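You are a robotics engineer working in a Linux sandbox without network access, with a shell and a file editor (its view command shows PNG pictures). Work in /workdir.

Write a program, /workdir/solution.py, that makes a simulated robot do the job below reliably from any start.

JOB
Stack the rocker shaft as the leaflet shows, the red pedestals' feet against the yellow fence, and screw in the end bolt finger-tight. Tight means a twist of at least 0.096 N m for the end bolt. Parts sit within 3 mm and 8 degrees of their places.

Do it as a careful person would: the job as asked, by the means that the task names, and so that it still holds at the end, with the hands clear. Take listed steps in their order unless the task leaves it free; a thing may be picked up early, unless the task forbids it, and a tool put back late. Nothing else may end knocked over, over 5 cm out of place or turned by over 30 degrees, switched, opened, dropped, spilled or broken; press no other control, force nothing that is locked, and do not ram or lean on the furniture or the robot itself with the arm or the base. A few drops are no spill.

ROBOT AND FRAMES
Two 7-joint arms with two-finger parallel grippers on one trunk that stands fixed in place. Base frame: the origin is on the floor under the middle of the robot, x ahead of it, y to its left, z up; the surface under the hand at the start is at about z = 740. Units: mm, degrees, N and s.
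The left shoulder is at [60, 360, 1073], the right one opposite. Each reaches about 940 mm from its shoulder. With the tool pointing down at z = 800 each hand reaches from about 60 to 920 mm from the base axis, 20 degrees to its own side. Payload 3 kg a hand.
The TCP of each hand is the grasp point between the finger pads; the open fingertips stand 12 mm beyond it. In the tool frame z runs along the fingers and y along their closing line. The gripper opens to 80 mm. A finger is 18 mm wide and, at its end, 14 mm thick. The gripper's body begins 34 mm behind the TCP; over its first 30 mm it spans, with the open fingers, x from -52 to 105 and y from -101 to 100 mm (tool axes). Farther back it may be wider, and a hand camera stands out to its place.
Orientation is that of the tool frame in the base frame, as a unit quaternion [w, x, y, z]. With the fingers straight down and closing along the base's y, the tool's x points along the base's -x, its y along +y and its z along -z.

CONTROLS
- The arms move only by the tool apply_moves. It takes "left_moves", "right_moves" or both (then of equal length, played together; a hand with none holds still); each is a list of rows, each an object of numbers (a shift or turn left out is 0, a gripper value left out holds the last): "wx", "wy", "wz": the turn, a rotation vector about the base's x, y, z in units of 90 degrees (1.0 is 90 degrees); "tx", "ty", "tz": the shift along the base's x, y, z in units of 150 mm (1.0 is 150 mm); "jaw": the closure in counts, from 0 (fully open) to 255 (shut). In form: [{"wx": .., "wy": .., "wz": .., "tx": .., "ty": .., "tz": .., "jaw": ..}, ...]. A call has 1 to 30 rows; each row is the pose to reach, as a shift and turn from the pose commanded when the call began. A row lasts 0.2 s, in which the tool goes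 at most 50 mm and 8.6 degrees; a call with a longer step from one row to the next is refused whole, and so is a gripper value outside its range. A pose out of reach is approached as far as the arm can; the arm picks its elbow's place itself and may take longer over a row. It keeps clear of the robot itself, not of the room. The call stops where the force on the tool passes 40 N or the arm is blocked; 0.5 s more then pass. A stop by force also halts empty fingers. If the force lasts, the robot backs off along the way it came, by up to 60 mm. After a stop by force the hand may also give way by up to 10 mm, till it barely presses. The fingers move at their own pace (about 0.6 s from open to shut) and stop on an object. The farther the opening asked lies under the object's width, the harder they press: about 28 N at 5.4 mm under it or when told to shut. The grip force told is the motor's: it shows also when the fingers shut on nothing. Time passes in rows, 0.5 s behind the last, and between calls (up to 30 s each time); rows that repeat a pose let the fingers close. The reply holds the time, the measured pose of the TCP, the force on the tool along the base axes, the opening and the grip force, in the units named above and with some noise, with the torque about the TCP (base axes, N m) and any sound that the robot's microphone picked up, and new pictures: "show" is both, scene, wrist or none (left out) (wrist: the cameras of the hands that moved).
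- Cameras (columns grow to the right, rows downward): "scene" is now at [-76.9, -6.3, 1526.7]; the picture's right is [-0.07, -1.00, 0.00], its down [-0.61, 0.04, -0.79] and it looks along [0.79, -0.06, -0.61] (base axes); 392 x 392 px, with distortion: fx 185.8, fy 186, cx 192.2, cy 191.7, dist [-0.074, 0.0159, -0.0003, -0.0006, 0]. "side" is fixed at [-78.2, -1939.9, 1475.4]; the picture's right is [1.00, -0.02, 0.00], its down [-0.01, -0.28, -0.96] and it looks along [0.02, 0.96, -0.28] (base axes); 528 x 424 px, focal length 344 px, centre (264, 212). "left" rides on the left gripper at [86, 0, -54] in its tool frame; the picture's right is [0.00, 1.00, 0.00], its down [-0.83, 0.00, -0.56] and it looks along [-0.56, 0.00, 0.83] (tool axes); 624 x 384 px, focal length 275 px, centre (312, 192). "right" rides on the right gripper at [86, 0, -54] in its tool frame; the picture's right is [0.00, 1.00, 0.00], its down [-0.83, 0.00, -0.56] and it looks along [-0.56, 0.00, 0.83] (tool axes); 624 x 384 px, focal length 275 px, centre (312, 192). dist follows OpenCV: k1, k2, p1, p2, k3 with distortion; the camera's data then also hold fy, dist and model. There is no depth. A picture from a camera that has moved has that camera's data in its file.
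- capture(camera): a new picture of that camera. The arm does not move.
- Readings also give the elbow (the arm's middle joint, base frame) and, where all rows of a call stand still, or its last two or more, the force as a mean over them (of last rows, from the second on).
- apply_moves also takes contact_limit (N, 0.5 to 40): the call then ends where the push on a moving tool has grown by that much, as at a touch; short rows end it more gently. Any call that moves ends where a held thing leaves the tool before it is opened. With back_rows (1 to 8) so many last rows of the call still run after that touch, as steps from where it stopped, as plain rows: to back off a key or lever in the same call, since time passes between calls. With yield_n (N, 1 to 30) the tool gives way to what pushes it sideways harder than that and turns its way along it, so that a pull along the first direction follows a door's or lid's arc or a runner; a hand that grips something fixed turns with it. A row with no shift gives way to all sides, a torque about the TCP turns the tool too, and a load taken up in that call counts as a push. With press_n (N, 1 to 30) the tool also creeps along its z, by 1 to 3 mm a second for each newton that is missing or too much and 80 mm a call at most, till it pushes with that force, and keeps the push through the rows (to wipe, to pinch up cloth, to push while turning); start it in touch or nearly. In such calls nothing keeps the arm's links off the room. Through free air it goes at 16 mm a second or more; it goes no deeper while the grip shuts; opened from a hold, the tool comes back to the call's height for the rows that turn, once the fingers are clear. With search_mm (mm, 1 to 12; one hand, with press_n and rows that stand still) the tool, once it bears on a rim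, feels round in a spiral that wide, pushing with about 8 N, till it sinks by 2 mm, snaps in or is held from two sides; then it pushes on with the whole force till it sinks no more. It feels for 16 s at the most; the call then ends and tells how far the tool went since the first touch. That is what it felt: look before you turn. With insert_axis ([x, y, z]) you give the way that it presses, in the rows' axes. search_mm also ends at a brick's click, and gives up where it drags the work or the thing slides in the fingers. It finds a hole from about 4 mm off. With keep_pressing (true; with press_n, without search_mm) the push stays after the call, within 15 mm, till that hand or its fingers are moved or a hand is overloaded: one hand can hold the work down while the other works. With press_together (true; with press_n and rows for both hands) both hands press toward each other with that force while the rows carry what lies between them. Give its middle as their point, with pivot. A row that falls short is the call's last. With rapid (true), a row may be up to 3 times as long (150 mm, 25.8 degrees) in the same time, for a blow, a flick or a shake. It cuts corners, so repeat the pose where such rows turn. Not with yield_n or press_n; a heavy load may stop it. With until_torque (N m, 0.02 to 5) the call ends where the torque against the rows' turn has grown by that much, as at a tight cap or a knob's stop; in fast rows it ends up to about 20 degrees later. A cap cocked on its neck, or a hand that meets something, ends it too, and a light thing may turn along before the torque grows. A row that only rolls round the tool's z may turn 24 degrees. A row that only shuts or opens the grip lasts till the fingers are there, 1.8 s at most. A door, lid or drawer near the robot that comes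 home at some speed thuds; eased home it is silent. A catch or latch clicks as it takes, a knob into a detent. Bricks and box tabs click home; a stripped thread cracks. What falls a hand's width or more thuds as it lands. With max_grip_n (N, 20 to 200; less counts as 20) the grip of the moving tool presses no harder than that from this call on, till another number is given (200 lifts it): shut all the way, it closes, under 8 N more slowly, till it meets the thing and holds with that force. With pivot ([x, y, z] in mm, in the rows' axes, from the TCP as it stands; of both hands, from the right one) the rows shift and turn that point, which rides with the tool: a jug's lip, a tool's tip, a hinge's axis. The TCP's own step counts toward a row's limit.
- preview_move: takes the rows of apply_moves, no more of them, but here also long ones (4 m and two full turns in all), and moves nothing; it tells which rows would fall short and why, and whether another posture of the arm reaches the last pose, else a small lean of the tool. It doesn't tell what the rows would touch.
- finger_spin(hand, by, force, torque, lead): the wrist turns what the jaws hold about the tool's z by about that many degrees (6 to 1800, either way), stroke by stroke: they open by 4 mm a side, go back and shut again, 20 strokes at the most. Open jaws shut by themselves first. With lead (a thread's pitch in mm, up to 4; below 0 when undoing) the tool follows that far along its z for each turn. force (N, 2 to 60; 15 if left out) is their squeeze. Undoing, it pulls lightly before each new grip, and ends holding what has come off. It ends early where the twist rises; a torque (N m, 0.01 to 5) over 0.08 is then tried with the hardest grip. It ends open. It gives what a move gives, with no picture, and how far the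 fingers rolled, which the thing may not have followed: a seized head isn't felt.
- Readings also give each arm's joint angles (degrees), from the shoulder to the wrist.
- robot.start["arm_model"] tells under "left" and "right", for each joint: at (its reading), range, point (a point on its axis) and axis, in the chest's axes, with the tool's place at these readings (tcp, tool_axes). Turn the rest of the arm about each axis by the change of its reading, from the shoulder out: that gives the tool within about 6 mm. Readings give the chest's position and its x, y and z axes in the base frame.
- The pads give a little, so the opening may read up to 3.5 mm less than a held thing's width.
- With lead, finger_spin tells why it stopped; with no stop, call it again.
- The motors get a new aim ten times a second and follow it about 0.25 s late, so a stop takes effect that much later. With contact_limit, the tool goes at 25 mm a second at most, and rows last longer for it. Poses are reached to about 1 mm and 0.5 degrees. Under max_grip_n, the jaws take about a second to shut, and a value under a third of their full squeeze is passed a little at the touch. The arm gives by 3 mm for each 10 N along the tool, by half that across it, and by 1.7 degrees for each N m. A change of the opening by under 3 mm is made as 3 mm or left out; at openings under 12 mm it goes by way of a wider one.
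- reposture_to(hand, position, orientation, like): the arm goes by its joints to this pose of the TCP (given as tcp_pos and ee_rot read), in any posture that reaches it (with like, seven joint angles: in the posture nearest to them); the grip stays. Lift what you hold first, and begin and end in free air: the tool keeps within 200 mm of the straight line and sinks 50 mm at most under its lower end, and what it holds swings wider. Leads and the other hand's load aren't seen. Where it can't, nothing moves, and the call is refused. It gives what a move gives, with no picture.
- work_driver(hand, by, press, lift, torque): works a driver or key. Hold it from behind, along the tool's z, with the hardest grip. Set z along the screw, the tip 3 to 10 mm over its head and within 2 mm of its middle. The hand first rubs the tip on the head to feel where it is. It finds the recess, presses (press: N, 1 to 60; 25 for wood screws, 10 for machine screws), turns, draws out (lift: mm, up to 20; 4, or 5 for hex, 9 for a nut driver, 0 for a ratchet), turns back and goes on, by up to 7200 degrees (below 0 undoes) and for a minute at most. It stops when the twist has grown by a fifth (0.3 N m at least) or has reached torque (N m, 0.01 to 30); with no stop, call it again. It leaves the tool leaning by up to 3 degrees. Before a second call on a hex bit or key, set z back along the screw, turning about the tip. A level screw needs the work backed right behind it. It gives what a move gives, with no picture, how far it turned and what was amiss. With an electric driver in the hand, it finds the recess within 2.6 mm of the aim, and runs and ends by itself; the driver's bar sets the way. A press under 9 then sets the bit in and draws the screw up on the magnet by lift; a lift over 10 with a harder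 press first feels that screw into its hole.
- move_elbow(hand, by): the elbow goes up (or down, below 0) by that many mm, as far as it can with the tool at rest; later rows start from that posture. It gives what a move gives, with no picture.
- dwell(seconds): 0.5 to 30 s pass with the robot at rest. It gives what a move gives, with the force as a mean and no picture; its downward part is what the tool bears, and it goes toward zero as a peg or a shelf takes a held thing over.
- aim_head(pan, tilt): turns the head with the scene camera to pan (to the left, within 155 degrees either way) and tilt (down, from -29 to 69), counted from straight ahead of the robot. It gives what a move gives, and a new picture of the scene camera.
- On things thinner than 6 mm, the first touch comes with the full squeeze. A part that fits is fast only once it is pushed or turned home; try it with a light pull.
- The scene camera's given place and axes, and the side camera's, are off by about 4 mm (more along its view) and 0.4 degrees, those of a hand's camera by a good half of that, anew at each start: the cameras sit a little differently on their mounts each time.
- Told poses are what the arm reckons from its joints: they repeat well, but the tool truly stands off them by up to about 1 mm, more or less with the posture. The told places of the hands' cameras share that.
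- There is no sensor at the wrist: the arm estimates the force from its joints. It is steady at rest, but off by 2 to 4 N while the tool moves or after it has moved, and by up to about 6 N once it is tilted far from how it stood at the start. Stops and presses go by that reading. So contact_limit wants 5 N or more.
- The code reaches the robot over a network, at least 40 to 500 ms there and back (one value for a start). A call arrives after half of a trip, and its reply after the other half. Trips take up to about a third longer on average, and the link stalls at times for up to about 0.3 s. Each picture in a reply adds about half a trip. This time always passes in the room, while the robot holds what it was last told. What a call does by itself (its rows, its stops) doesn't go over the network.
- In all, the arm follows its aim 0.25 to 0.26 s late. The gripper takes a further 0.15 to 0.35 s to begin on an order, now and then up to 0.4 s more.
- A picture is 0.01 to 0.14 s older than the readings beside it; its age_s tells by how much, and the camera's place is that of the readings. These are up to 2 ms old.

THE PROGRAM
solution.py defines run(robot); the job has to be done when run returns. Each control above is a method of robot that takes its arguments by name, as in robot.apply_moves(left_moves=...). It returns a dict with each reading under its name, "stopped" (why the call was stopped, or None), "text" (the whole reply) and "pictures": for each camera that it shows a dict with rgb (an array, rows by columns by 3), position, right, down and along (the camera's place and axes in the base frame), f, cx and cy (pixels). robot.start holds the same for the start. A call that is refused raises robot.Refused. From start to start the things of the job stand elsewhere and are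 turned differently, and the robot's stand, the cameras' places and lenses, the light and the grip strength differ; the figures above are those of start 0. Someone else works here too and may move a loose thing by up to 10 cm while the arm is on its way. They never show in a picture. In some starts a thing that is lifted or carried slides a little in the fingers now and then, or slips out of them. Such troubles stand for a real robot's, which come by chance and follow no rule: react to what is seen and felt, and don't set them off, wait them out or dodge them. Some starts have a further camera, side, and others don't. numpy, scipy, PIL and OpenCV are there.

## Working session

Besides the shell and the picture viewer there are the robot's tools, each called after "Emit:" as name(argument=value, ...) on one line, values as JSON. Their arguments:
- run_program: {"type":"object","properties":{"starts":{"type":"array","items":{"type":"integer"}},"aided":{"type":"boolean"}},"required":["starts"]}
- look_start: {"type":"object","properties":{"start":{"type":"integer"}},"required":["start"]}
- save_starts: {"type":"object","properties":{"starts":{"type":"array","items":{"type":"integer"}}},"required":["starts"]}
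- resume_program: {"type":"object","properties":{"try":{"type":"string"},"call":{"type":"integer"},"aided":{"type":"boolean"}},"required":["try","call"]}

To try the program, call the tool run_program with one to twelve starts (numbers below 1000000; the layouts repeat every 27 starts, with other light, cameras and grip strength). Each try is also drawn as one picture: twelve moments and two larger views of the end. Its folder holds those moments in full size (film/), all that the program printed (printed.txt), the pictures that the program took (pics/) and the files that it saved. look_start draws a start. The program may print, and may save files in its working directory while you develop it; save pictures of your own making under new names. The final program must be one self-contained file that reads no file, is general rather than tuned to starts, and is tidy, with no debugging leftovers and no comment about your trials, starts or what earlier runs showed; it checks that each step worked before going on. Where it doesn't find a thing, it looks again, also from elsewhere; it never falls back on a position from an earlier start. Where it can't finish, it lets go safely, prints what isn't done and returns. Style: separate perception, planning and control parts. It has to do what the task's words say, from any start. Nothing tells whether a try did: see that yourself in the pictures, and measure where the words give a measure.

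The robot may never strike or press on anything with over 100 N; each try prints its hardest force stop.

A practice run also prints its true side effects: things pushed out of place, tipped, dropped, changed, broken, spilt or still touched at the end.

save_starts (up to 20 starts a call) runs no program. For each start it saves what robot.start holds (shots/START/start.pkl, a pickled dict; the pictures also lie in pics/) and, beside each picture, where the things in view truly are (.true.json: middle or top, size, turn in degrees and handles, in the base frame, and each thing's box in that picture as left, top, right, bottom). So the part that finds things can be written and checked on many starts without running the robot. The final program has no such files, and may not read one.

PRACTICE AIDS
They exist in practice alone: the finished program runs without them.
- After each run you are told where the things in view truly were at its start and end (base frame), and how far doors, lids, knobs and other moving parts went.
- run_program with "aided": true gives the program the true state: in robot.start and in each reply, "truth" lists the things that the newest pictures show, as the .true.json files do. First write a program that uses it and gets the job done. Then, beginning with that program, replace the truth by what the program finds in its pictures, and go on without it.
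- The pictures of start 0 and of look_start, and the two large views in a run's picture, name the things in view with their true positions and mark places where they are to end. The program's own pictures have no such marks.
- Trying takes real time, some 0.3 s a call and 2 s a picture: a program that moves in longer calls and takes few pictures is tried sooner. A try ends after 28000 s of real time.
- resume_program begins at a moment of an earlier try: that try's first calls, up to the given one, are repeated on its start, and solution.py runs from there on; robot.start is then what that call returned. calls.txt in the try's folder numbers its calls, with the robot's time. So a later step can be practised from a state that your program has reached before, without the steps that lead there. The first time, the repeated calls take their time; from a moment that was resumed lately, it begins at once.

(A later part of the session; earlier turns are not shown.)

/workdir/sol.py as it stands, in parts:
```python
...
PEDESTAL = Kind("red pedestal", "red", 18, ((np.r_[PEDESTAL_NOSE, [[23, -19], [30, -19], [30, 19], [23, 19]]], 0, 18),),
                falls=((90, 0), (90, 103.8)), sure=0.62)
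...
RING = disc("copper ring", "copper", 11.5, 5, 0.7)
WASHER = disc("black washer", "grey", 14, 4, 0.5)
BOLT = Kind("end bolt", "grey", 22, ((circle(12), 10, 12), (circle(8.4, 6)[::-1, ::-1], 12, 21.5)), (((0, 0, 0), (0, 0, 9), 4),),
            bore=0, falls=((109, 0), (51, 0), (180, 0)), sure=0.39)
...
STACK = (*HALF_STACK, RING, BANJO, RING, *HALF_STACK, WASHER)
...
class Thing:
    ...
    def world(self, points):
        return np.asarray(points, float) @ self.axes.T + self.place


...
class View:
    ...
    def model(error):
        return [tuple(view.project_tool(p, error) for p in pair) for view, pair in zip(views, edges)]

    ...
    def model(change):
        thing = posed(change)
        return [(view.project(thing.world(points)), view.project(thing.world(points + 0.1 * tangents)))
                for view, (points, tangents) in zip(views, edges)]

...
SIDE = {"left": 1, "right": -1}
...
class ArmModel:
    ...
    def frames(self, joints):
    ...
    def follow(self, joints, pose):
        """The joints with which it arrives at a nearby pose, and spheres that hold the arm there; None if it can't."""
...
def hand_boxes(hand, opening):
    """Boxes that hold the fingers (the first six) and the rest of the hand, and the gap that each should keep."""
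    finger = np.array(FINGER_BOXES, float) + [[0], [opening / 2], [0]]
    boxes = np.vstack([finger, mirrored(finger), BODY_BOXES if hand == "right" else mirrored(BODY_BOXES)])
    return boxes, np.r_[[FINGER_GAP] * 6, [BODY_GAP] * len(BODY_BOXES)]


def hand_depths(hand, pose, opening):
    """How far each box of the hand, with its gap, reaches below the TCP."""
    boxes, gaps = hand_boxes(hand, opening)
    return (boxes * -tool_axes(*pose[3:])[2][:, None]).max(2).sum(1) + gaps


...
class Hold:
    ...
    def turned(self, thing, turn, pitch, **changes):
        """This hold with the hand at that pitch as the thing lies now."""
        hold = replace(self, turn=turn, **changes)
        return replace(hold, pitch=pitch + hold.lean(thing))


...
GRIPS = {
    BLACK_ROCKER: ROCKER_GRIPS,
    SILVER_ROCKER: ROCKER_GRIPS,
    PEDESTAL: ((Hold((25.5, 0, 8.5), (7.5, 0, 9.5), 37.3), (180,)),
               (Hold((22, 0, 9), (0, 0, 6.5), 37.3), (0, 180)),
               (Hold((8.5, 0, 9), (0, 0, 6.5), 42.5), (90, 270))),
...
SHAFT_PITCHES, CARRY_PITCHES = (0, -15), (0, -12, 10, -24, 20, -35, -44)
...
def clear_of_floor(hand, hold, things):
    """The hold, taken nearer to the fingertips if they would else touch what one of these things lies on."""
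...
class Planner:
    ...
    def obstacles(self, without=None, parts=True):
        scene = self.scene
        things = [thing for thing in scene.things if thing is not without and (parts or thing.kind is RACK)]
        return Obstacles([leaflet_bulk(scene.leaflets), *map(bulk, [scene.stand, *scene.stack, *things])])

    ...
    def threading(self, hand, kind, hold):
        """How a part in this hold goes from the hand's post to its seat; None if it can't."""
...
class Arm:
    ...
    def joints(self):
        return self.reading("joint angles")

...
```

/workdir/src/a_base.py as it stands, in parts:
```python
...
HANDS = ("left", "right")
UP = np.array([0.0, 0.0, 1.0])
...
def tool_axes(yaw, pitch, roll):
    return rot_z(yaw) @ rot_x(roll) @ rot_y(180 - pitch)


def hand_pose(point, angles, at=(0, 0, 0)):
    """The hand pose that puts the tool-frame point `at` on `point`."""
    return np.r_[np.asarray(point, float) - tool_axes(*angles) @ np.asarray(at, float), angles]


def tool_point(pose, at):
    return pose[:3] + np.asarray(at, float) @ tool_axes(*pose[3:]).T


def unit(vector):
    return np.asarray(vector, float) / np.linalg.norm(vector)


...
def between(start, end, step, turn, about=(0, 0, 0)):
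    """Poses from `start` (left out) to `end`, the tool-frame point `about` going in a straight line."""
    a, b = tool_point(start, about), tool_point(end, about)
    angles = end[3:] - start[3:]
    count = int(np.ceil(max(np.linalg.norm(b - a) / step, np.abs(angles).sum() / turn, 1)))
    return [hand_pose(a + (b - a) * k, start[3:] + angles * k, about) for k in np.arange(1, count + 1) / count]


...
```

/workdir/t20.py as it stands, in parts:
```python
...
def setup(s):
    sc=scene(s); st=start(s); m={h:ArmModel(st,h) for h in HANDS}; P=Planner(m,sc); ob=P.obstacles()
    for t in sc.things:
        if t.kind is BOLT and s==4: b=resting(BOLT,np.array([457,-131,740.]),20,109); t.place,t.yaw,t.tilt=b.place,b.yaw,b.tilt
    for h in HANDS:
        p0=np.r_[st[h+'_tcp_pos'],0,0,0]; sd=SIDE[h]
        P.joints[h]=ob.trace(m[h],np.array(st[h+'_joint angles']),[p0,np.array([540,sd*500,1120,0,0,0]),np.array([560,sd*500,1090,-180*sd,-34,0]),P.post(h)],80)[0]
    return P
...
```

```bash
cd /workdir && cat dev.py t20.py t7.py c1.py xh.py build.sh
```

```text
import pickle, glob, numpy as np, cv2, os
from util import save, tile
np.set_printoptions(suppress=True,linewidth=170,precision=2)
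def D(s):
    return pickle.load(open(sorted(glob.glob(f'/workdir/runs/0{"[12]"}?_start{s}/D.pkl'))[-1],'rb'))
def things(d):
    seen={}
    for r in d.values():
        for t in r.get('truth',[]): seen[(t['name'],tuple(t['centre']))]=t
    return list(seen.values())
def mounts(s):
    import sol
    f=f'/workdir/v/mount{s}.pkl'
    if not os.path.exists(f):
        d=D(s); pickle.dump({h:sol.calibrate_mount([sol.View(d[f'{h}_s{k}'],h,np.zeros(6)) for k in range(3)])[0] for h in sol.HANDS},open(f,'wb'))
    return pickle.load(open(f,'rb'))
def views(s):
    import sol
    d=D(s); m=mounts(s)
    return {k:sol.View(r,k.split('_')[0],m[k.split('_')[0]]) for k,r in d.items()}
def overlay(view,things,k=3,box=None,R=None):
    import sol
    im=cv2.resize((255*(view.rgb/255)**.75).astype(np.uint8),None,fx=k,fy=k,interpolation=cv2.INTER_CUBIC)
    for t,col in zip(things,[(255,0,0),(0,255,255),(255,255,0)]*20):
        px=view.project(t.world(sol.visible_edges(t,view.eye)[0]))
        for p in px: cv2.circle(im,tuple(np.round((p+.5)*k-.5).astype(int).tolist()),1,col,-1)
    if R:
        c=np.round(view.project(things[0].world([0,0,things[0].kind.height/2]))*k).astype(int); R=np.array(R)*k
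        im=np.pad(im,((R[1],R[1]),(R[0],R[0]),(0,0)))[max(c[1],0):c[1]+2*R[1],max(c[0],0):c[0]+2*R[0]]
    return im
def U(a): return np.array([np.cos(np.radians(a)),np.sin(np.radians(a))])
def true_thing(t):
    import sol
    n=t['name']; c=np.array(t['centre'],float); y=t['yaw']
    K={'exhaust rocker':sol.BLACK_ROCKER,'intake rocker':sol.SILVER_ROCKER,'rocker pedestal':sol.PEDESTAL,'oil feed banjo':sol.BANJO,'spacer spring':sol.SPRING,'copper ring':sol.RING,'thrust washer':sol.WASHER}.get(n,sol.BOLT if 'bolt' in n else None)
    if K is None: return None
    if n.endswith('rocker'): c[:2]+=-5*U(y)+2.2*U(y+90)
    if 'pedestal' in n: c[:2]-=8.5*U(y+90)
    if 'banjo' in n: c[:2]+=7.5*U(y+90)
    c[2]=t['foot_top_z'][0]
    return sol.Thing(K,c,sol.wrap(y+90),t['tilt'])
E0=dict(right=np.array([.72,1.32,-6.88,0,.04,.02]),left=np.array([.42,-.79,.85,-.17,.03,-.39]))
def pview(path):
    import sol
    d=pickle.load(open('/workdir/runs/'+path+'.pkl','rb')); h=list(d['pictures'])[0]
    return sol.View(d,h,mounts(0)[h]),d
def scene(s):
    import sol
    st,lf=pickle.load(open(f'/workdir/v/stand{s}.pkl','rb')); st.kind=sol.STAND
    K={k.name:k for k in (*sol.STACK,sol.BOLT,sol.RACK)}
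    T=[sol.Thing(K[n],p,y,t,sp) for n,p,y,t,sp in pickle.load(open(f'/workdir/v/things{s}.pkl','rb'))]
    return sol.Scene(st,lf,sol.grid(np.arange(420,700,15),sol.span(420,15),[740]),{h:st.place+[0,0,282] for h in sol.HANDS},T,[])
def start(s):
    from util import load
    return load(s)
def draw(sc,k=0.8,label=''):
    import sol
    W,H=int(1100*k),int(680*k); im=np.full((H,W,3),(60,110,80),np.uint8)
    P=lambda p:np.round(np.c_[(550-p[:,1])*k,(1000-p[:,0])*k]).astype(np.int32)
    C={'black rocker':(0,0,0),'silver rocker':(220,220,220),'red pedestal':(255,0,0),'brass banjo':(255,200,0),'blue spring':(0,80,255),'copper ring':(255,120,40),'black washer':(30,30,30),'end bolt':(255,0,255),'rack':(190,150,100),'stand':(130,130,130)}
    for t in [sc.stand]+sorted(sc.things,key=lambda t:t.kind is not sol.RACK):
        for o in sol.footprint(t.kind):
            cv2.fillPoly(im,[P(t.world(sol.prism(o,0,0)[:len(o)]))],C[t.kind.name])
    for p in P(sc.leaflets): cv2.circle(im,tuple(p.tolist()),1,(255,255,255),-1)
    cv2.putText(im,label,(5,20),0,.6,(255,255,255),1)
    return im
# offline dry run of the planner
from dev import *
from sol import *
import sol, time, sys
from multiprocessing import Pool
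def setup(s):
    sc=scene(s); st=start(s); m={h:ArmModel(st,h) for h in HANDS}; P=Planner(m,sc); ob=P.obstacles()
    for t in sc.things:
        if t.kind is BOLT and s==4: b=resting(BOLT,np.array([457,-131,740.]),20,109); t.place,t.yaw,t.tilt=b.place,b.yaw,b.tilt
    for h in HANDS:
        p0=np.r_[st[h+'_tcp_pos'],0,0,0]; sd=SIDE[h]
        P.joints[h]=ob.trace(m[h],np.array(st[h+'_joint angles']),[p0,np.array([540,sd*500,1120,0,0,0]),np.array([560,sd*500,1090,-180*sd,-34,0]),P.post(h)],80)[0]
    return P
def one(s):
    t0=time.time(); P=setup(s); sc=P.scene; o=[]; n=0
    for kind in (*STACK,BOLT):
        while True:
            a=P.next_action(kind); n+=1
            if a is None or n>45: return f'{s} FAIL {kind.name} {[(t.place-sc.stand.place).round() for t in sc.things if t.kind is kind]} '+' '.join(o)+f' t={time.time()-t0:.0f}'
            sc.things.remove(a.thing); k=a.thing.kind.name.split()[-1][:2]
            if a.purpose=='stack':
                th=P.threading(a.hand,kind,a.hold); sc.stack.append(th.target)
                fall=tool_point(th.release,a.hold.at)[2]-th.target.world(a.hold.point)[2]
                if V: o.append(f'{k}{a.hand[0]}{a.hold.pitch:.0f}{"s" if th.swing else ""}/{fall:.0f}')
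                break
            if a.target.upright: a.target=resting(a.target.kind,a.target.spot*[1,1,0]+[0,0,740],a.target.yaw)
            sc.things.append(a.target)
            o.append(f'[{a.purpose[0]}{k}{a.hand[0]}'+(f' {(a.thing.place-sc.stand.place)[:2].round()} {a.pose[3:].round()} r{a.room:.0f} {(a.target.place-a.thing.place)[:2].round()}' if a.purpose=='drag' else f'{a.pose[4]:.0f}')+']')
    return f'{s} ok '+' '.join(o)+f' t={time.time()-t0:.0f}'
V=len(sys.argv)>1
if __name__=='__main__':
  with Pool(2) as p:
    for l in p.imap(one,list(map(int,sys.argv[1:])) or range(27)): print(l,flush=True)
from dev import *
from sol import *
import time,sys
from multiprocessing import Pool
def one(s):
    V=views(s); t0=time.time(); st,_=pickle.load(open(f'v/stand{s}.pkl','rb')); st.kind=STAND
    M=TableMap(list(V.values()),st,0); sur,lf=find_surroundings(M); T=find_things(M,sur,list(STACK)+[BOLT]); pickle.dump((st,lf),open(f'v/stand{s}.pkl','wb'))
    pickle.dump([(t.kind.name,t.place,t.yaw,t.tilt,t.spin) for t in T],open(f'v/things{s}.pkl','wb'))
    o=f'{s} n={len(T)} leaf {lf[:,0].min()-st.place[0]:.0f}@{lf[lf[:,0].argmin(),1]:.0f} t {time.time()-t0:.1f}'
    for t in filter(None,map(true_thing,things(D(s)))):
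        c=[u for u in T if u.kind is t.kind]
        if not c: o+=' MISSING '+t.kind.name+str(t.place); continue
        u=min(c,key=lambda u:np.linalg.norm(u.place-t.place)); d=np.linalg.norm((u.place-t.place)[:2]); dy=0 if t.kind.round or t.kind is BOLT else wrap(u.yaw-t.yaw)
        if d>4+8*(t.tilt>0) or abs(dy)>6: o+=f' [{t.kind.name} {t.place[:2].round()} d={d:.0f} dy={dy:.0f} u={u.place[:2].round()} {u.score:.2f}]'
    return o+' '+' '.join('%.2f'%min([u.score for u in T if u.kind is k]+[9]) for k in (PEDESTAL,SPRING,BANJO,BLACK_ROCKER,SILVER_ROCKER,RING,WASHER,BOLT))+''.join(f' {u.kind.name} {u.yaw:.0f} {u.tilt}' for u in T if u.tilt)
cv2.setNumThreads(1)
with Pool(2) as p:
    for l in p.imap(one,list(map(int,sys.argv[1:])) or range(27)): print(l)
import pickle
def coarse_stand(views):
    fence=grid([32,37],span(18,9),np.arange(785,1006,20))
    inner,outer=(along_outline(rectangle(-r,r,-r,r),748,16)[0] for r in (54,63))
    cand=grid(np.arange(520,900,4),span(240,4),[0]); sc=0
    for v in views:
        grey=v.colour('grey')
        sc=sc+v.lookup(v.colour('yellow'),v.project(cand[:,None]+fence)).mean(1)+v.lookup(grey,v.project(cand[:,None]+inner)).mean(1)-v.lookup(grey,v.project(cand[:,None]+outer)).mean(1)
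    return cand[sc>sc.max()*.98].mean(0)
def run(robot):
    arms={h:Arm(robot,h) for h in HANDS}; views=[]; D={}
    sg={'left':1,'right':-1}
    def keep(a,n): D[a.hand+'_'+n]={k:v for k,v in a.reply.items() if k!='text'}; return a.view()
    park=lambda h,y:np.array([470,sg[h]*400,1090,y,0.])
    arms['right'].move(park('right',90))
    for h,a in arms.items():
        Y=-180*sg[h]
        a.move(hand_pose([560,sg[h]*200,1150],Y,-CAMERA_TILT,CAMERA_PLACE),opening=80,rest=2,look=True); vs=[keep(a,'s0')]
        a.move(hand_pose([730,sg[h]*200,1150],Y,-CAMERA_TILT,CAMERA_PLACE),opening=14,rest=3,look=True); vs.append(keep(a,'s1'))
        a.move(hand_pose([700,sg[h]*60,1160],Y,-CAMERA_TILT,CAMERA_PLACE),opening=45,rest=3,look=True); vs.append(keep(a,'s2'))
        e,ok=calibrate_mount(vs); a.mount_error=e
        for v in vs: v.mount_error=e
        views+=vs; S=coarse_stand(views)
        a.move(np.array([S[0]-65,S[1],1060,Y,0]),opening=80,rest=2,look=True); keep(a,'t0')
        a.move(np.array([S[0]-10,S[1],1055,Y,0]),rest=2,look=True); keep(a,'t1')
        a.move(park(h,Y/2))
        print(h,e.round(1),round(ok,2),S[:2].round())
    pickle.dump(D,open('D.pkl','wb'))
import pickle
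np.set_printoptions(suppress=True,precision=1,linewidth=170)
def say(a,t=''):
    r=a.reply; h=a.hand
    print(t,a.measured()[0],'F',r[h+'_wrist_force'],'w',a.opening,(r['stopped'] or '')[:70],[l for l in r['text'].split('\n') if l and not l.startswith(('left_','right_','chest','head','t:','left joints','right joints','Pictures','pictures','stopped'))][:2])
def tr(a,near,rad=60):
    for t in a.reply.get('truth',[]):
        if np.hypot(t['centre'][0]-near[0],t['centre'][1]-near[1])<rad: print('   T',t['name'],t['centre'],t['yaw'],t['tilt'])
def P(*v): return np.array(v+(0,)*(6-len(v)),float)
#!/bin/bash
cd /workdir; cat src/*.py "$@" > solution.py; cp solution.py sol.py
```

View /workdir/start0/pics/000_scene.png

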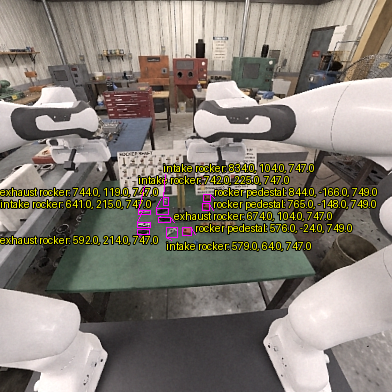

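```bash
cd /workdir && cat > t21.py <<'EOF'
# which box limits the release of each stack step (empty table)
from t20 import *
s=int(sys.argv[1]); P=setup(s); sc=P.scene
keep=sc.things; 
if len(sys.argv)>2: sc.things=[]
for kind in (*STACK,BOLT):
    o=kind.name[:14].ljust(15)+str(int(sc.seat))
    for h in HANDS:
        grip,turns=GRIPS[kind][0]
        for p0 in SHAFT_PITCHES:
            t=Thing(kind,np.array([500,0,740.+(24 if kind in(RING,WASHER) else 0)]))
            hold=clear_of_floor(h,grip.turned(t,turns[0],p0,opening=min(80,grip.width+14)),[t])
            th=P.threading(h,kind,hold)
            if th: fall=tool_point(th.release,hold.at)[2]-th.target.world(hold.point)[2]; tg=th.target
            o+=f'  {h[0]}{p0} at{np.array(hold.at)[2]:.1f} '+(f'{"s" if th.swing else "-"}{fall:4.0f}' if th else ' none')
    sc.stack.append(tg); print(o)
EOF
OMP_NUM_THREADS=1 python t21.py 0 e; OMP_NUM_THREADS=1 python t21.py 0
```

```text
black rocker   774  l0 at6.5 s  10  l-15 at8.3 s  10  r0 at6.5  none  r-15 at8.3 s  10
red pedestal   788  l0 at9.5  none  l-15 at9.5 s  32  r0 at9.5  none  r-15 at9.5  none
silver rocker  806  l0 at6.5 s   0  l-15 at8.3 s   0  r0 at6.5 s  34  r-15 at8.3 s   0
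blue spring    820  l0 at5.0 s   2  l-15 at5.3 s   2  r0 at5.0 s  38  r-15 at5.3 s   2
silver rocker  840  l0 at6.5 s   0  l-15 at8.3 s   0  r0 at6.5 s   0  r-15 at8.3 s   0
red pedestal   854  l0 at9.5  none  l-15 at9.5 s   6  r0 at9.5  none  r-15 at9.5  none
black rocker   872  l0 at6.5 s   0  l-15 at8.3 s   0  r0 at6.5 s   0  r-15 at8.3 s   0
copper ring    886  l0 at5.5 s  10  l-15 at5.5 s  10  r0 at5.5 s  10  r-15 at5.5 s  10
brass banjo    891  l0 at8.5 s   0  l-15 at10.3 s   0  r0 at8.5 s   0  r-15 at10.3 s   0
copper ring    901  l0 at5.5 s  10  l-15 at5.5 s  10  r0 at5.5 s  10  r-15 at5.5 s  10
black rocker   906  l0 at6.5 s   0  l-15 at8.3 s   0  r0 at6.5 s   0  r-15 at8.3 s   0
red pedestal   920  l0 at9.5  none  l-15 at9.5 s  29  r0 at9.5  none  r-15 at9.5  none
silver rocker  938  l0 at6.5 s   0  l-15 at8.3 s   0  r0 at6.5 s   0  r-15 at8.3 s   0
blue spring    952  l0 at5.0 s   2  l-15 at5.3 s   2  r0 at5.0 s   2  r-15 at5.3 s   2
silver rocker  972  l0 at6.5 -   8  l-15 at8.3 -   6  r0 at6.5 -   8  r-15 at8.3 -   6
red pedestal   986  l0 at9.5 -   0  l-15 at9.5 -   0  r0 at9.5 -   0  r-15 at9.5 -   0
black rocker   1004  l0 at6.5 -   0  l-15 at8.3 -   0  r0 at6.5 -   0  r-15 at8.3 -   0
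black washer   1018  l0 at7.5  none  l-15 at7.5  none  r0 at7.5  none  r-15 at7.5  none
end bolt       1032  l0 at9.0 -   0  l-15 at9.0  none  r0 at9.0 -   0  r-15 at9.0  none
black rocker   774  l0 at6.5 s  10  l-15 at8.3 s  10  r0 at6.5  none  r-15 at8.3 s  10
red pedestal   788  l0 at9.5  none  l-15 at9.5 s  32  r0 at9.5  none  r-15 at9.5  none
silver rocker  806  l0 at6.5 s   0  l-15 at8.3 s   0  r0 at6.5 s  34  r-15 at8.3 s   0
blue spring    820  l0 at5.0 s   2  l-15 at5.3 s   2  r0 at5.0 s  38  r-15 at5.3 s   2
silver rocker  840  l0 at6.5 s   0  l-15 at8.3 s   0  r0 at6.5 s   0  r-15 at8.3 s   0
red pedestal   854  l0 at9.5  none  l-15 at9.5 s   6  r0 at9.5  none  r-15 at9.5  none
black rocker   872  l0 at6.5 s   0  l-15 at8.3 s   0  r0 at6.5 s   0  r-15 at8.3 s   0
copper ring    886  l0 at5.5 s  10  l-15 at5.5 s  10  r0 at5.5 s  10  r-15 at5.5 s  10
brass banjo    891  l0 at8.5 s   0  l-15 at10.3 s   0  r0 at8.5 s   0  r-15 at10.3 s   0
copper ring    901  l0 at5.5 s  10  l-15 at5.5 s  10  r0 at5.5 s  10  r-15 at5.5 s  10
black rocker   906  l0 at6.5 s   0  l-15 at8.3 s   0  r0 at6.5 s   0  r-15 at8.3 s   0
red pedestal   920  l0 at9.5  none  l-15 at9.5 s  29  r0 at9.5  none  r-15 at9.5  none
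silver rocker  938  l0 at6.5 s   0  l-15 at8.3 s   0  r0 at6.5 s   0  r-15 at8.3 s   0
blue spring    952  l0 at5.0 s   2  l-15 at5.3 s   2  r0 at5.0 s   2  r-15 at5.3 s   2
silver rocker  972  l0 at6.5 -   8  l-15 at8.3 -   6  r0 at6.5 -   8  r-15 at8.3 -   6
red pedestal   986  l0 at9.5 -   0  l-15 at9.5 -   0  r0 at9.5 -   0  r-15 at9.5 -   0
black rocker   1004  l0 at6.5 -   0  l-15 at8.3 -   0  r0 at6.5 -   0  r-15 at8.3 -   0
black washer   1018  l0 at7.5  none  l-15 at7.5  none  r0 at7.5  none  r-15 at7.5  none
end bolt       1032  l0 at9.0 -   0  l-15 at9.0  none  r0 at9.0 -   0  r-15 at9.0  none
```

```bash
cd /workdir && cat >> dev.py <<'EOF'
def why(ob,hand,pose,opening,model=None,joints=None):
    import sol
    axes=sol.tool_axes(*pose[3:]); boxes,gaps=sol.hand_boxes(hand,opening)
    near=(ob.points-pose[:3])@axes
    beyond=np.abs(near[:,None]-boxes.mean(2))-np.ptp(boxes,axis=2)/2
    d=np.linalg.norm(np.maximum(beyond,0),axis=2)+np.minimum(beyond.max(2),0)-gaps
    names='f0 f1 f2 F0 F1 F2 body plug cam brk hdl'.split()
    o=' '.join(f'{n}:{d[:,k].min():.1f}@{ob.points[d[:,k].argmin()].round()}' for k,n in enumerate(names) if d[:,k].min()<2)
    tb=pose[2]-sol.hand_depths(hand,pose,opening)-sol.TABLE
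    if tb.min()<2: o+=f' table {names[tb.argmin()]} {tb.min():.1f}'
    if model:
        r=model.follow(joints,pose)
        if r is None: return o+' UNREACH'
        c,rad=r[1]; dd=np.array([ob.tree.query(c)[0],c[:,2]-sol.TABLE,sol.SIDE[hand]*c[:,1]+sol.OTHER_ARM])-rad-sol.ARM_GAP
        i=np.unravel_index(dd.argmin(),dd.shape); o+=f' arm{i[0]},{i[1]}:{dd.min():.0f} j{r[0].round()}'
    return o
EOF
cat > t22.py <<'EOF'
from t20 import *
P=setup(0); sc=P.scene; sc.things=[]
for n,kind in enumerate((*STACK,BOLT)):
    grip,turns=GRIPS[kind][0]
    t=Thing(kind,np.array([500,0,740.+(24 if kind in(RING,WASHER) else 0)]))
    tg=Thing(kind,np.r_[sc.stand.place[:2],sc.seat],sc.stand.yaw)
    if n in map(int,sys.argv[1:]):
      ob=P.obstacles()
      for h in HANDS:
        hold=clear_of_floor(h,grip.turned(t,turns[0],0,opening=min(80,grip.width+14)),[t])
        sw=-84 if kind is PEDESTAL else -75
        if kind is WASHER: sw=0
        post=P.post(h); yaw=post[3]+90*SIDE[h]*(kind is WASHER); j=P.joints[h]; last=post
        top=1022-sc.seat
        for rise,pitch in ((top+40,0),(top-25,0),(top-25,sw/2),(top-25,sw-4),(top-25,sw),(40,sw),(20,sw),(10,sw),(0.5,sw)):
            if kind is WASHER and rise<0: continue
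            pose=hand_pose(tg.world(hold.point)+rise*UP,(yaw,pitch,0),hold.at)
            for p in between(last,pose,20,10):
                r=P.models[h].follow(j,p)
                if r: j=r[0]
            last=pose
            print(kind.name,sc.seat,h,f'{rise:.0f}',pitch,why(ob,h,pose,hold.width,P.models[h],j),'| open',why(ob,h,pose,hold.opening) if rise<15 else '')
    sc.stack.append(tg)
EOF
OMP_NUM_THREADS=1 python t22.py 1 11 17
```

```text
red pedestal 788.0 left 274 0  arm0,7:128 j[  23.   45.   11.   51.   -8.   85. -149.] | open 
red pedestal 788.0 left 209 0  arm0,7:63 j[  22.   44.   11.   61.   -8.   75. -149.] | open 
red pedestal 788.0 left 209 -42.0  arm0,7:45 j[  38.   28.  -11.  100.  -46.   20. -111.] | open 
red pedestal 788.0 left 209 -88 f0:1.5@[ 741.  -19. 1000.] F0:1.5@[ 741.   17. 1000.] arm0,7:50 j[  73.   42.  -47.  101. -125.   36.  -14.] | open 
red pedestal 788.0 left 209 -84 f0:1.9@[ 741.  -19. 1000.] F0:1.9@[ 741.   17. 1000.] arm0,7:49 j[  72.   41.  -46.  101. -124.   31.  -16.] | open 
red pedestal 788.0 left 40 -84 f0:1.6@[741. -19. 833.] F0:1.6@[741.  17. 833.] arm0,7:50 j[  67.   60.  -38.   94. -123.   40.   -5.] | open 
red pedestal 788.0 left 20 -84 plug:-5.0@[682.   6. 771.] arm1,7:30 j[  66.   62.  -37.   92. -122.   40.   -5.] | open 
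red pedestal 788.0 left 10 -84 f0:2.0@[741. -19. 810.] F0:2.0@[741.  17. 810.] body:0.7@[695.  24. 783.] plug:-6.0@[682.   6. 771.] arm1,7:20 j[  66.   64.  -37.   91. -122.   41.   -4.] | open body:0.7@[695.  24. 783.] plug:-6.0@[682.   6. 771.]
red pedestal 788.0 left 0 -84 f0:0.2@[719. -34. 786.] f1:-5.6@[717. -31. 786.] f2:-5.1@[707. -30. 786.] F0:-2.6@[725.  24. 783.] F1:-0.7@[717.  26. 781.] F2:-0.5@[705.  28. 781.] body:-3.1@[688. -27. 771.] plug:-10.8@[675.  -3. 750.] table plug -1.2 arm1,7:11 j[  65.   65.  -36.   91. -122.   41.   -4.] | open f0:-0.1@[719. -34. 786.] f1:-5.4@[715. -38. 786.] f2:-3.8@[708. -36. 786.] F0:-0.6@[725.  26. 781.] body:-3.1@[688. -27. 771.] plug:-10.8@[675.  -3. 750.] table plug -1.2
red pedestal 788.0 right 274 0  arm0,7:128 j[  27.   44.    2.   51.   -2.   85. -151.] | open 
red pedestal 788.0 right 209 0  arm0,7:63 j[  27.   44.    2.   61.   -2.   75. -151.] | open 
red pedestal 788.0 right 209 -42.0  arm0,7:45 j[  47.   29.  -21.  101.  -38.   18. -115.] | open 
red pedestal 788.0 right 209 -88 f0:1.5@[ 741.  -19. 1000.] F0:1.5@[ 741.   17. 1000.] UNREACH | open 
red pedestal 788.0 right 209 -84 f0:1.9@[ 741.  -19. 1000.] F0:1.9@[ 741.   17. 1000.] UNREACH | open 
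red pedestal 788.0 right 40 -84 f0:1.6@[741. -19. 833.] F0:1.6@[741.  17. 833.] UNREACH | open 
red pedestal 788.0 right 20 -84 plug:-5.0@[682.   6. 771.] UNREACH | open 
red pedestal 788.0 right 10 -84 f0:2.0@[741. -19. 810.] F0:2.0@[741.  17. 810.] body:0.7@[695.  24. 783.] plug:-6.0@[682.   6. 771.] UNREACH | open body:0.7@[695.  24. 783.] plug:-6.0@[682.   6. 771.]
red pedestal 788.0 right 0 -84 f0:0.2@[719. -34. 786.] f1:-5.6@[717. -31. 786.] f2:-5.1@[707. -30. 786.] F0:-2.6@[725.  24. 783.] F1:-0.7@[717.  26. 781.] F2:-0.5@[705.  28. 781.] body:-3.1@[688. -27. 771.] plug:-10.8@[675.  -3. 750.] table plug -1.2 UNREACH | open f0:-0.1@[719. -34. 786.] f1:-5.4@[715. -38. 786.] f2:-3.9@[708. -36. 786.] F0:-0.6@[725.  26. 781.] body:-3.1@[688. -27. 771.] plug:-10.8@[675.  -3. 750.] table plug -1.2
red pedestal 920.0 left 142 0  arm0,7:128 j[  23.   45.   11.   51.   -8.   85. -149.] | open 
red pedestal 920.0 left 77 0  arm0,7:63 j[  22.   44.   11.   61.   -8.   75. -149.] | open 
red pedestal 920.0 left 77 -42.0  arm0,7:45 j[  38.   28.  -11.  100.  -46.   20. -111.] | open 
red pedestal 920.0 left 77 -88 f0:1.5@[ 741.  -19. 1000.] F0:1.5@[ 741.   17. 1000.] arm0,7:50 j[  73.   42.  -47.  101. -125.   36.  -14.] | open 
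red pedestal 920.0 left 77 -84 f0:1.9@[ 741.  -19. 1000.] F0:1.9@[ 741.   17. 1000.] arm0,7:49 j[  72.   41.  -46.  101. -124.   31.  -16.] | open 
red pedestal 920.0 left 40 -84 f0:1.7@[741. -19. 964.] F0:1.7@[741.  17. 964.] arm0,7:50 j[  71.   45.  -45.  100. -124.   33.  -13.] | open 
red pedestal 920.0 left 20 -84 plug:-5.0@[682.  -0. 899.] arm0,7:45 j[  70.   47.  -44.  100. -124.   34.  -11.] | open 
red pedestal 920.0 left 10 -84 f0:1.2@[741. -19. 940.] F0:1.2@[741.  17. 940.] body:0.7@[695.  24. 915.] plug:-6.1@[682.  -0. 899.] arm0,7:40 j[  70.   48.  -43.   99. -124.   35.  -11.] | open body:0.7@[695.  24. 915.] plug:-6.1@[682.  -0. 899.]
red pedestal 920.0 left 0 -84 f0:0.2@[719. -34. 918.] f1:-5.6@[717. -31. 918.] f2:-5.1@[707. -30. 918.] F0:-2.6@[725.  24. 915.] F1:-0.7@[717.  26. 913.] F2:-0.5@[705.  28. 913.] body:-0.3@[695.  24. 915.] plug:-7.0@[682.  -0. 899.] arm0,7:36 j[  70.   49.  -43.   99. -124.   35.  -10.] | open f0:-0.1@[719. -34. 918.] f1:-5.4@[715. -38. 918.] f2:-3.8@[708. -36. 918.] F0:-0.6@[725.  26. 913.] body:-0.3@[695.  24. 915.] plug:-7.0@[682.  -0. 899.]
red pedestal 920.0 right 142 0  arm0,7:128 j[  27.   44.    2.   51.   -2.   85. -151.] | open 
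red pedestal 920.0 right 77 0  arm0,7:63 j[  27.   44.    2.   61.   -2.   75. -151.] | open 
red pedestal 920.0 right 77 -42.0  arm0,7:45 j[  47.   29.  -21.  101.  -38.   18. -115.] | open 
red pedestal 920.0 right 77 -88 f0:1.5@[ 741.  -19. 1000.] F0:1.5@[ 741.   17. 1000.] UNREACH | open 
red pedestal 920.0 right 77 -84 f0:1.9@[ 741.  -19. 1000.] F0:1.9@[ 741.   17. 1000.] UNREACH | open 
red pedestal 920.0 right 40 -84 f0:1.7@[741. -19. 964.] F0:1.7@[741.  17. 964.] UNREACH | open 
red pedestal 920.0 right 20 -84 plug:-5.0@[682.  -0. 899.] UNREACH | open 
red pedestal 920.0 right 10 -84 f0:1.2@[741. -19. 940.] F0:1.2@[741.  17. 940.] body:0.7@[695.  24. 915.] plug:-6.1@[682.  -0. 899.] UNREACH | open body:0.7@[695.  24. 915.] plug:-6.1@[682.  -0. 899.]
red pedestal 920.0 right 0 -84 f0:0.2@[719. -34. 918.] f1:-5.6@[717. -31. 918.] f2:-5.1@[707. -30. 918.] F0:-2.6@[725.  24. 915.] F1:-0.7@[717.  26. 913.] F2:-0.5@[705.  28. 913.] body:-0.3@[695.  24. 915.] plug:-7.0@[682.  -0. 899.] UNREACH | open f0:-0.1@[719. -34. 918.] f1:-5.4@[715. -38. 918.] f2:-3.9@[708. -36. 918.] F0:-0.6@[725.  26. 913.] body:-0.3@[695.  24. 915.] plug:-7.0@[682.  -0. 899.]
black washer 1018.0 left 44 0  arm0,7:119 j[ 28.  39.   2.  61.  -1.  80. -61.] | open 
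black washer 1018.0 left 40 0  arm0,7:115 j[ 28.  39.   2.  62.  -1.  79. -61.] | open 
black washer 1018.0 left 20 0  arm0,7:95 j[ 28.  39.   2.  65.  -1.  76. -61.] | open 
black washer 1018.0 left 10 0  arm0,7:85 j[ 28.  39.   2.  66.  -1.  75. -61.] | open 
black washer 1018.0 left 0 0 f0:-0.5@[ 723.   -0. 1017.] F0:-0.5@[ 698.   -0. 1017.] arm0,7:76 j[ 28.  39.   2.  67.  -1.  73. -61.] | open 
black washer 1018.0 right 44 0  arm0,7:119 j[ 34.  39.  -8.  61.   5.  80. -63.] | open 
black washer 1018.0 right 40 0  arm0,7:115 j[ 34.  39.  -8.  62.   5.  79. -63.] | open 
black washer 1018.0 right 20 0  arm0,7:95 j[ 34.  39.  -8.  65.   5.  76. -63.] | open 
black washer 1018.0 right 10 0  arm0,7:85 j[ 34.  39.  -8.  66.   5.  75. -63.] | open 
black washer 1018.0 right 0 0 f0:-0.5@[ 698.   -0. 1017.] F0:-0.5@[ 723.   -0. 1017.] arm0,7:76 j[ 34.  39.  -8.  67.   5.  73. -63.] | open 
```

```bash
cd /workdir && cat > t23.py <<'EOF'
from t20 import *
P=setup(int(sys.argv[1])); sc=P.scene; print(sc.stand.place)
for h in HANDS:
    m=P.models[h]; print(m.limits.tolist())
    post=P.post(h); j=P.joints[h]; at=(7.5,0,9.5)
    pt=sc.stand.place+[25.5,0,265]
    stops=[post,hand_pose(pt+40*UP,(post[3],0,0),at),hand_pose(pt,(post[3],0,0),at),hand_pose(pt,(post[3],-88,0),at)]
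    for a,b in zip(stops,stops[1:]):
        for p in between(a,b,25,6,at):
            r=m.follow(j,p)
            if r: j=r[0]
            if b is stops[-1]: print(h,p[4].round(),r and j.round())
EOF
OMP_NUM_THREADS=1 python t23.py 0; grep -n "right_moves\|left_moves\|hand" e9.py ylib.py xlib.py | head -20
```

```text
[710.36  -0.39 742.43]
[[-160.0, 160.0], [-95.0, 95.0], [-160.0, 160.0], [34.0, 170.0], [-160.0, 160.0], [-29.0, 175.0], [-205.0, 115.0]]
left -6.0 [  22.   39.   11.   71.  -10.   66. -147.]
left -12.0 [  23.   36.    9.   78.  -13.   57. -144.]
left -18.0 [  24.   33.    8.   85.  -17.   48. -141.]
left -23.0 [  26.   31.    5.   90.  -22.   40. -136.]
left -29.0 [  28.   29.    2.   95.  -28.   33. -131.]
left -35.0 [  32.   28.   -3.   98.  -35.   27. -123.]
left -41.0 [  36.   28.   -9.  100.  -45.   21. -113.]
left -47.0 [  42.   29.  -17.  101.  -56.   16. -100.]
left -53.0 [ 49.  30. -26. 101. -69.  13. -85.]
left -59.0 [ 57.  33. -34.  99. -84.  12. -67.]
left -65.0 [ 62.  35. -40.  98. -98.  13. -49.]
left -70.0 [  65.   37.  -42.   98. -110.   17.  -36.]
left -76.0 [  67.   37.  -43.   99. -118.   24.  -26.]
left -82.0 [  69.   38.  -43.  101. -123.   31.  -20.]
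left -88.0 [  71.   40.  -43.  102. -126.   38.  -15.]
[[-160.0, 160.0], [-95.0, 95.0], [-160.0, 160.0], [34.0, 170.0], [-160.0, 160.0], [-29.0, 175.0], [-205.0, 115.0]]
right -6.0 [  28.   39.    2.   71.   -4.   65. -149.]
right -12.0 [  29.   35.    0.   79.   -7.   56. -147.]
right -18.0 [  31.   32.   -1.   85.  -11.   48. -143.]
right -23.0 [  33.   31.   -4.   91.  -15.   40. -139.]
right -29.0 [  36.   29.   -7.   95.  -21.   32. -134.]
right -35.0 [  40.   29.  -12.   98.  -28.   25. -126.]
right -41.0 [  45.   29.  -19.  101.  -37.   19. -117.]
right -47.0 [  52.   30.  -27.  102.  -47.   14. -105.]
right -53.0 [ 60.  33. -39. 102. -58.   9. -90.]
right -59.0 [ 70.  39. -52. 101. -69.   4. -73.]
right -65.0 [ 79.  50. -66.  99. -79.  -2. -52.]
right -70.0 [  84.   63.  -77.   92. -102.   -7.  -16.]
right -76.0 [  84.   58.  -71.   94. -112.    5.  -10.]
right -82.0 [  86.   59.  -70.   96. -116.   13.   -4.]
right -88.0 [  87.   61.  -70.   98. -117.   19.   -1.]
```

```bash
cd /workdir && cat > t24.py <<'EOF'
from t20 import *
P=setup(0); sc=P.scene; m=P.models['left']; h='left'
def nullstep(m,j,pose,d):
    tcp,axes,points,lines=m.frames(j)
    J=np.vstack([np.cross(lines,tcp-points).T/300,lines.T]); n=np.linalg.svd(J)[2][-1]; n*=np.sign(n[2])
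    return m.follow(j+n*d,pose)[0]
for S in ((660,100),(760,100),(710,0),(660,-100),(760,-100)):
    post=np.r_[S[0]-75,S[1],1062,-180,-34.2,0]; j0=P.joints[h]
    for p in between(P.post(h),post,20,10): j0=m.follow(j0,p)[0]
    for n in (6,0,-6,-12,-18):
        j=j0
        for _ in range(abs(n)): j=nullstep(m,j,post,5*np.sign(n))
        jp=j; at=(7.5,0,9.5); pt=np.array([S[0]+25.5,S[1],1005.])
        stops=[post,hand_pose(pt+40*UP,(post[3],0,0),at),hand_pose(pt,(post[3],0,0),at),hand_pose(pt,(post[3],-88,0),at),hand_pose(pt-200*UP,(post[3],-84,0),at),hand_pose(pt-[60,0,185],(post[3],-84,0),at),post]
        J=[];low=1e9; bad=0
        for a,b in zip(stops,stops[1:]):
            for p in between(a,b,25,4,at):
                r=m.follow(j,p)
                if r: J.append(r[0]); j=r[0]; low=min(low,(r[1][0][:,2]-r[1][1]).min()-740)
                else: bad+=1
        J=np.array(J)
        print(S,n,jp.round(),'elbow',m.frames(jp)[2][3].round(),'minj6 %.0f'%J[:,5].min(),'maxstep %.0f'%np.abs(np.diff(J,axis=0)).max(),'low %.0f'%low,'bad',bad,'drift',(j-jp).round())
EOF
OMP_NUM_THREADS=1 python t24.py
```

```text
(660, 100) 6 [   3.   -3.   23.  133.  -37.   23. -122.] elbow [ 118.  324. 1392.] minj6 14 maxstep 17 low 25 bad 0 drift [ 23.   0. -23.  -0.  -2.   1.   1.]
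(660, 100) 0 [  24.   -3.    2.  133.  -39.   23. -121.] elbow [ 121.  329. 1392.] minj6 8 maxstep 17 low 25 bad 0 drift [ 35.  -0. -34.  -0.  -3.   1.   2.]
(660, 100) -6 [  46.   -3.  -19.  133.  -41.   24. -120.] elbow [ 123.  334. 1392.] minj6 -27 maxstep 15 low 198 bad 23 drift [ 64. -12. -61.  -2. -19.  10.  12.]
(660, 100) -12 [  67.   -3.  -40.  132.  -43.   25. -118.] elbow [ 127.  340. 1392.] minj6 -28 maxstep 11 low 169 bad 22 drift [ 60.  21. -59.   3.  44.  -7. -31.]
(660, 100) -18 [  88.   -5.  -61.  132.  -46.   26. -116.] elbow [ 133.  350. 1391.] minj6 -27 maxstep 14 low 174 bad 23 drift [ 35.  33. -34.   2.  74.  -6. -53.]
(760, 100) 6 [   1.   13.   23.  115.  -40.   27. -126.] elbow [ 203.  326. 1365.] minj6 11 maxstep 19 low 25 bad 0 drift [ 20.  -1. -21.   1.   8.  -2.  -5.]
(760, 100) 0 [  20.   11.    2.  116.  -33.   24. -130.] elbow [ 193.  307. 1366.] minj6 -29 maxstep 23 low 228 bad 22 drift [ 16.   0. -16.   1.   6.  -1.  -4.]
(760, 100) -6 [  40.   12.  -18.  116.  -25.   23. -136.] elbow [ 185.  288. 1366.] minj6 -28 maxstep 13 low 142 bad 19 drift [ 16.   2. -17.   1.   9.  -1.  -6.]
(760, 100) -12 [  59.   14.  -37.  117.  -15.   21. -143.] elbow [ 175.  266. 1364.] minj6 -27 maxstep 13 low 134 bad 20 drift [ 18.   5. -18.   1.  17.  -1. -12.]
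(760, 100) -18 [  75.   18.  -54.  117.    0.   20. -153.] elbow [ 162.  236. 1357.] minj6 -29 maxstep 13 low 141 bad 20 drift [ 11.   8. -12.  -1.  21.   2. -14.]
(710, 0) 6 [   9.   14.   26.  112.  -46.   34. -113.] elbow [ 200.  301. 1362.] minj6 23 maxstep 12 low 25 bad 0 drift [ 13.  -1. -14.   1.   5.  -2.  -3.]
(710, 0) 0 [  29.   12.    5.  113.  -39.   31. -117.] elbow [ 187.  282. 1364.] minj6 13 maxstep 15 low 25 bad 0 drift [ 21.   0. -22.   1.   8.  -2.  -5.]
(710, 0) -6 [  49.   13.  -16.  113.  -32.   29. -121.] elbow [ 174.  265. 1364.] minj6 -20 maxstep 12 low 105 bad 14 drift [ 16.   2. -16.   1.   7.  -2.  -5.]
(710, 0) -12 [  68.   15.  -36.  114.  -23.   27. -127.] elbow [ 160.  244. 1362.] minj6 -20 maxstep 14 low 49 bad 13 drift [ 16.   5. -17.   1.  13.  -2.  -9.]
(710, 0) -18 [  85.   19.  -54.  115.   -9.   25. -136.] elbow [ 141.  216. 1355.] minj6 -21 maxstep 12 low -1 bad 11 drift [ 10.   6. -11.   0.  16.  -0. -11.]
(660, -100) 6 [  18.   19.   29.  104.  -50.   44. -103.] elbow [ 210.  268. 1348.] minj6 34 maxstep 13 low 25 bad 0 drift [ 8. -1. -9.  0.  4. -2. -2.]
(660, -100) 0 [  37.   17.    8.  105.  -42.   40. -107.] elbow [ 189.  248. 1352.] minj6 26 maxstep 13 low 25 bad 0 drift [ 12.  -0. -13.   0.   5.  -2.  -3.]
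(660, -100) -6 [  56.   17.  -13.  106.  -34.   37. -112.] elbow [ 170.  230. 1352.] minj6 5 maxstep 13 low 25 bad 0 drift [ 14.   2. -15.   1.   7.  -2.  -4.]
(660, -100) -12 [  75.   19.  -33.  107.  -24.   34. -118.] elbow [ 149.  209. 1349.] minj6 -5 maxstep 13 low 87 bad 14 drift [ 11.   3. -13.   1.   9.  -2.  -6.]
(660, -100) -18 [  91.   24.  -51.  108.  -10.   32. -127.] elbow [ 123.  182. 1339.] minj6 -5 maxstep 13 low 53 bad 14 drift [ 8.  5. -9.  0. 11. -1. -8.]
(760, -100) 6 [  18.   33.   27.   85.  -50.   47. -112.] elbow [ 269.  252. 1300.] minj6 31 maxstep 13 low 25 bad 10 drift [  7.  -2. -10.   1.   6.  -3.  -3.]
(760, -100) 0 [  34.   30.    7.   87.  -37.   42. -118.] elbow [ 244.  225. 1306.] minj6 18 maxstep 13 low 25 bad 10 drift [  8.  -0. -10.   0.   7.  -2.  -3.]
(760, -100) -6 [  50.   30.  -13.   88.  -24.   38. -125.] elbow [ 222.  198. 1306.] minj6 -1 maxstep 13 low 94 bad 19 drift [ 3.  0. -4.  0.  3. -1. -2.]
(760, -100) -12 [  65.   33.  -32.   88.   -8.   36. -133.] elbow [ 199.  169. 1299.] minj6 -4 maxstep 13 low 67 bad 24 drift [ 2.  1. -2.  0.  2. -0. -1.]
(760, -100) -18 [  77.   39.  -48.   88.   10.   36. -144.] elbow [ 175.  137. 1282.] minj6 -3 maxstep 13 low 42 bad 24 drift [ 1.  0. -1.  0.  2.  0. -1.]
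```

```bash
cd /workdir && cat > t24.py <<'EOF'
from t20 import *
P=setup(0); sc=P.scene; m=P.models['left']; h='left'
def nullstep(m,j,pose,d):
    tcp,axes,points,lines=m.frames(j)
    J=np.vstack([np.cross(lines,tcp-points).T/300,lines.T]); n=np.linalg.svd(J)[2][-1]
    e=m.frames(j+n*0.1)[2][3]-points[3]; n*=np.sign(e[1])
    return m.follow(j+n*d,pose)[0]
def swivel(j):
    p=m.frames(j)[2]; ax=unit(p[5]-p[1]); side=unit(np.cross(UP,ax)); e=p[3]-p[1]
    return np.degrees(np.arctan2(e@side,e@np.cross(ax,side)))
for S in ((660,100),(760,100),(710,0),(660,-100),(760,-100)):
    post=np.r_[S[0]-75,S[1],1062,-180,-34.2,0]; j0=P.joints[h]
    for p in between(P.post(h),post,20,10): j0=m.follow(j0,p)[0]
    j=j0
    for n in (15,25,35,50):
        for _ in range(200):
            if swivel(j0)>n: break
            j0=nullstep(m,j0,post,2)
        j=jp=j0; at=(7.5,0,9.5); pt=np.array([S[0]+25.5,S[1],1005.])
        stops=[post,hand_pose(pt+40*UP,(post[3],0,0),at),hand_pose(pt,(post[3],0,0),at),hand_pose(pt,(post[3],-88,0),at),hand_pose(pt-200*UP,(post[3],-84,0),at),hand_pose(pt-[60,0,185],(post[3],-84,0),at),post]
        J=[];low=1e9; bad=0
        for a,b in zip(stops,stops[1:]):
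            for p in between(a,b,25,4,at):
                r=m.follow(j,p)
                if r: J.append(r[0]); j=r[0]; low=min(low,(r[1][0][:7,2]-r[1][1][:7]).min()-740)
                else: bad+=1
        J=np.array(J)
        print(S,n,jp.round(),'elbow',m.frames(jp)[2][3].round(),'minj6 %.0f'%J[:,5].min(),'maxj2 %.0f'%J[:,1].max(),'j5 %.0f'%J[:,4].min(),'step %.0f'%np.abs(np.diff(J,axis=0)).max(),'low %.0f'%low,'bad',bad,'drift %.0f'%np.abs(j-jp).max())
EOF
OMP_NUM_THREADS=1 python t24.py
```

```text
(660, 100) 15 [ 110.  -15.  -81.  130.  -60.   34. -108.] elbow [ 161.  398. 1381.] minj6 22 maxj2 -4 j5 -158 step 19 low 133 bad 9 drift 2
(660, 100) 25 [ 115.  -24.  -83.  129.  -69.   41. -104.] elbow [ 185.  435. 1365.] minj6 22 maxj2 -4 j5 -158 step 19 low 133 bad 9 drift 10
(660, 100) 35 [ 118.  -34.  -82.  128.  -77.   50. -101.] elbow [ 211.  471. 1340.] minj6 34 maxj2 -21 j5 -160 step 11 low 128 bad 9 drift 10
(660, 100) 50 [121. -47. -80. 128. -86.  61. -99.] elbow [ 245.  509. 1297.] minj6 50 maxj2 -41 j5 -160 step 10 low 115 bad 12 drift 5
(760, 100) 15 [ -26.   19.   53.  113.  -54.   33. -118.] elbow [ 223.  366. 1356.] minj6 22 maxj2 57 j5 -160 step 14 low 70 bad 0 drift 13
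(760, 100) 25 [ -37.   26.   67.  112.  -65.   40. -113.] elbow [ 241.  402. 1342.] minj6 28 maxj2 59 j5 -160 step 13 low 106 bad 7 drift 11
(760, 100) 35 [ -42.   35.   76.  111.  -74.   47. -110.] elbow [ 260.  434. 1321.] minj6 33 maxj2 62 j5 -160 step 13 low 124 bad 10 drift 9
(760, 100) 50 [ -45.   49.   86.  111.  -85.   59. -108.] elbow [ 288.  474. 1277.] minj6 45 maxj2 67 j5 -158 step 13 low 133 bad 14 drift 7
(710, 0) 15 [ -13.   19.   51.  111.  -56.   40. -107.] elbow [ 223.  331. 1355.] minj6 32 maxj2 57 j5 -148 step 11 low 67 bad 0 drift 10
(710, 0) 25 [ -24.   27.   66.  110.  -66.   46. -103.] elbow [ 248.  361. 1340.] minj6 38 maxj2 60 j5 -154 step 11 low 56 bad 0 drift 7
(710, 0) 35 [ -29.   35.   75.  109.  -75.   54. -101.] elbow [ 272.  388. 1320.] minj6 45 maxj2 63 j5 -158 step 11 low 48 bad 0 drift 4
(710, 0) 50 [-33.  49.  86. 108. -86.  65. -99.] elbow [ 308.  421. 1277.] minj6 50 maxj2 67 j5 -160 step 11 low 43 bad 0 drift 12
(660, -100) 15 [   7.   22.   43.  104.  -56.   47. -100.] elbow [ 227.  284. 1343.] minj6 40 maxj2 58 j5 -134 step 13 low 63 bad 0 drift 7
(660, -100) 25 [ -5.  29.  59. 103. -66.  54. -97.] elbow [ 255.  307. 1330.] minj6 47 maxj2 61 j5 -141 step 13 low 53 bad 0 drift 5
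(660, -100) 35 [-11.  36.  69. 102. -74.  60. -94.] elbow [ 281.  326. 1311.] minj6 52 maxj2 64 j5 -146 step 13 low 46 bad 0 drift 3
(660, -100) 50 [-16.  49.  81. 102. -85.  71. -92.] elbow [ 318.  350. 1273.] minj6 61 maxj2 69 j5 -154 step 13 low 35 bad 0 drift 1
(760, -100) 15 [  17.   33.   28.   85.  -51.   47. -112.] elbow [ 271.  253. 1299.] minj6 31 maxj2 71 j5 -123 step 13 low 59 bad 10 drift 10
(760, -100) 25 [   7.   37.   43.   84.  -61.   53. -108.] elbow [ 291.  274. 1288.] minj6 38 maxj2 71 j5 -134 step 13 low 49 bad 10 drift 8
(760, -100) 35 [  -0.   43.   56.   84.  -71.   59. -106.] elbow [ 311.  293. 1271.] minj6 44 maxj2 73 j5 -142 step 13 low 40 bad 10 drift 7
(760, -100) 50 [  -7.   53.   71.   83.  -84.   68. -104.] elbow [ 336.  313. 1242.] minj6 52 maxj2 77 j5 -152 step 13 low 29 bad 10 drift 5
```

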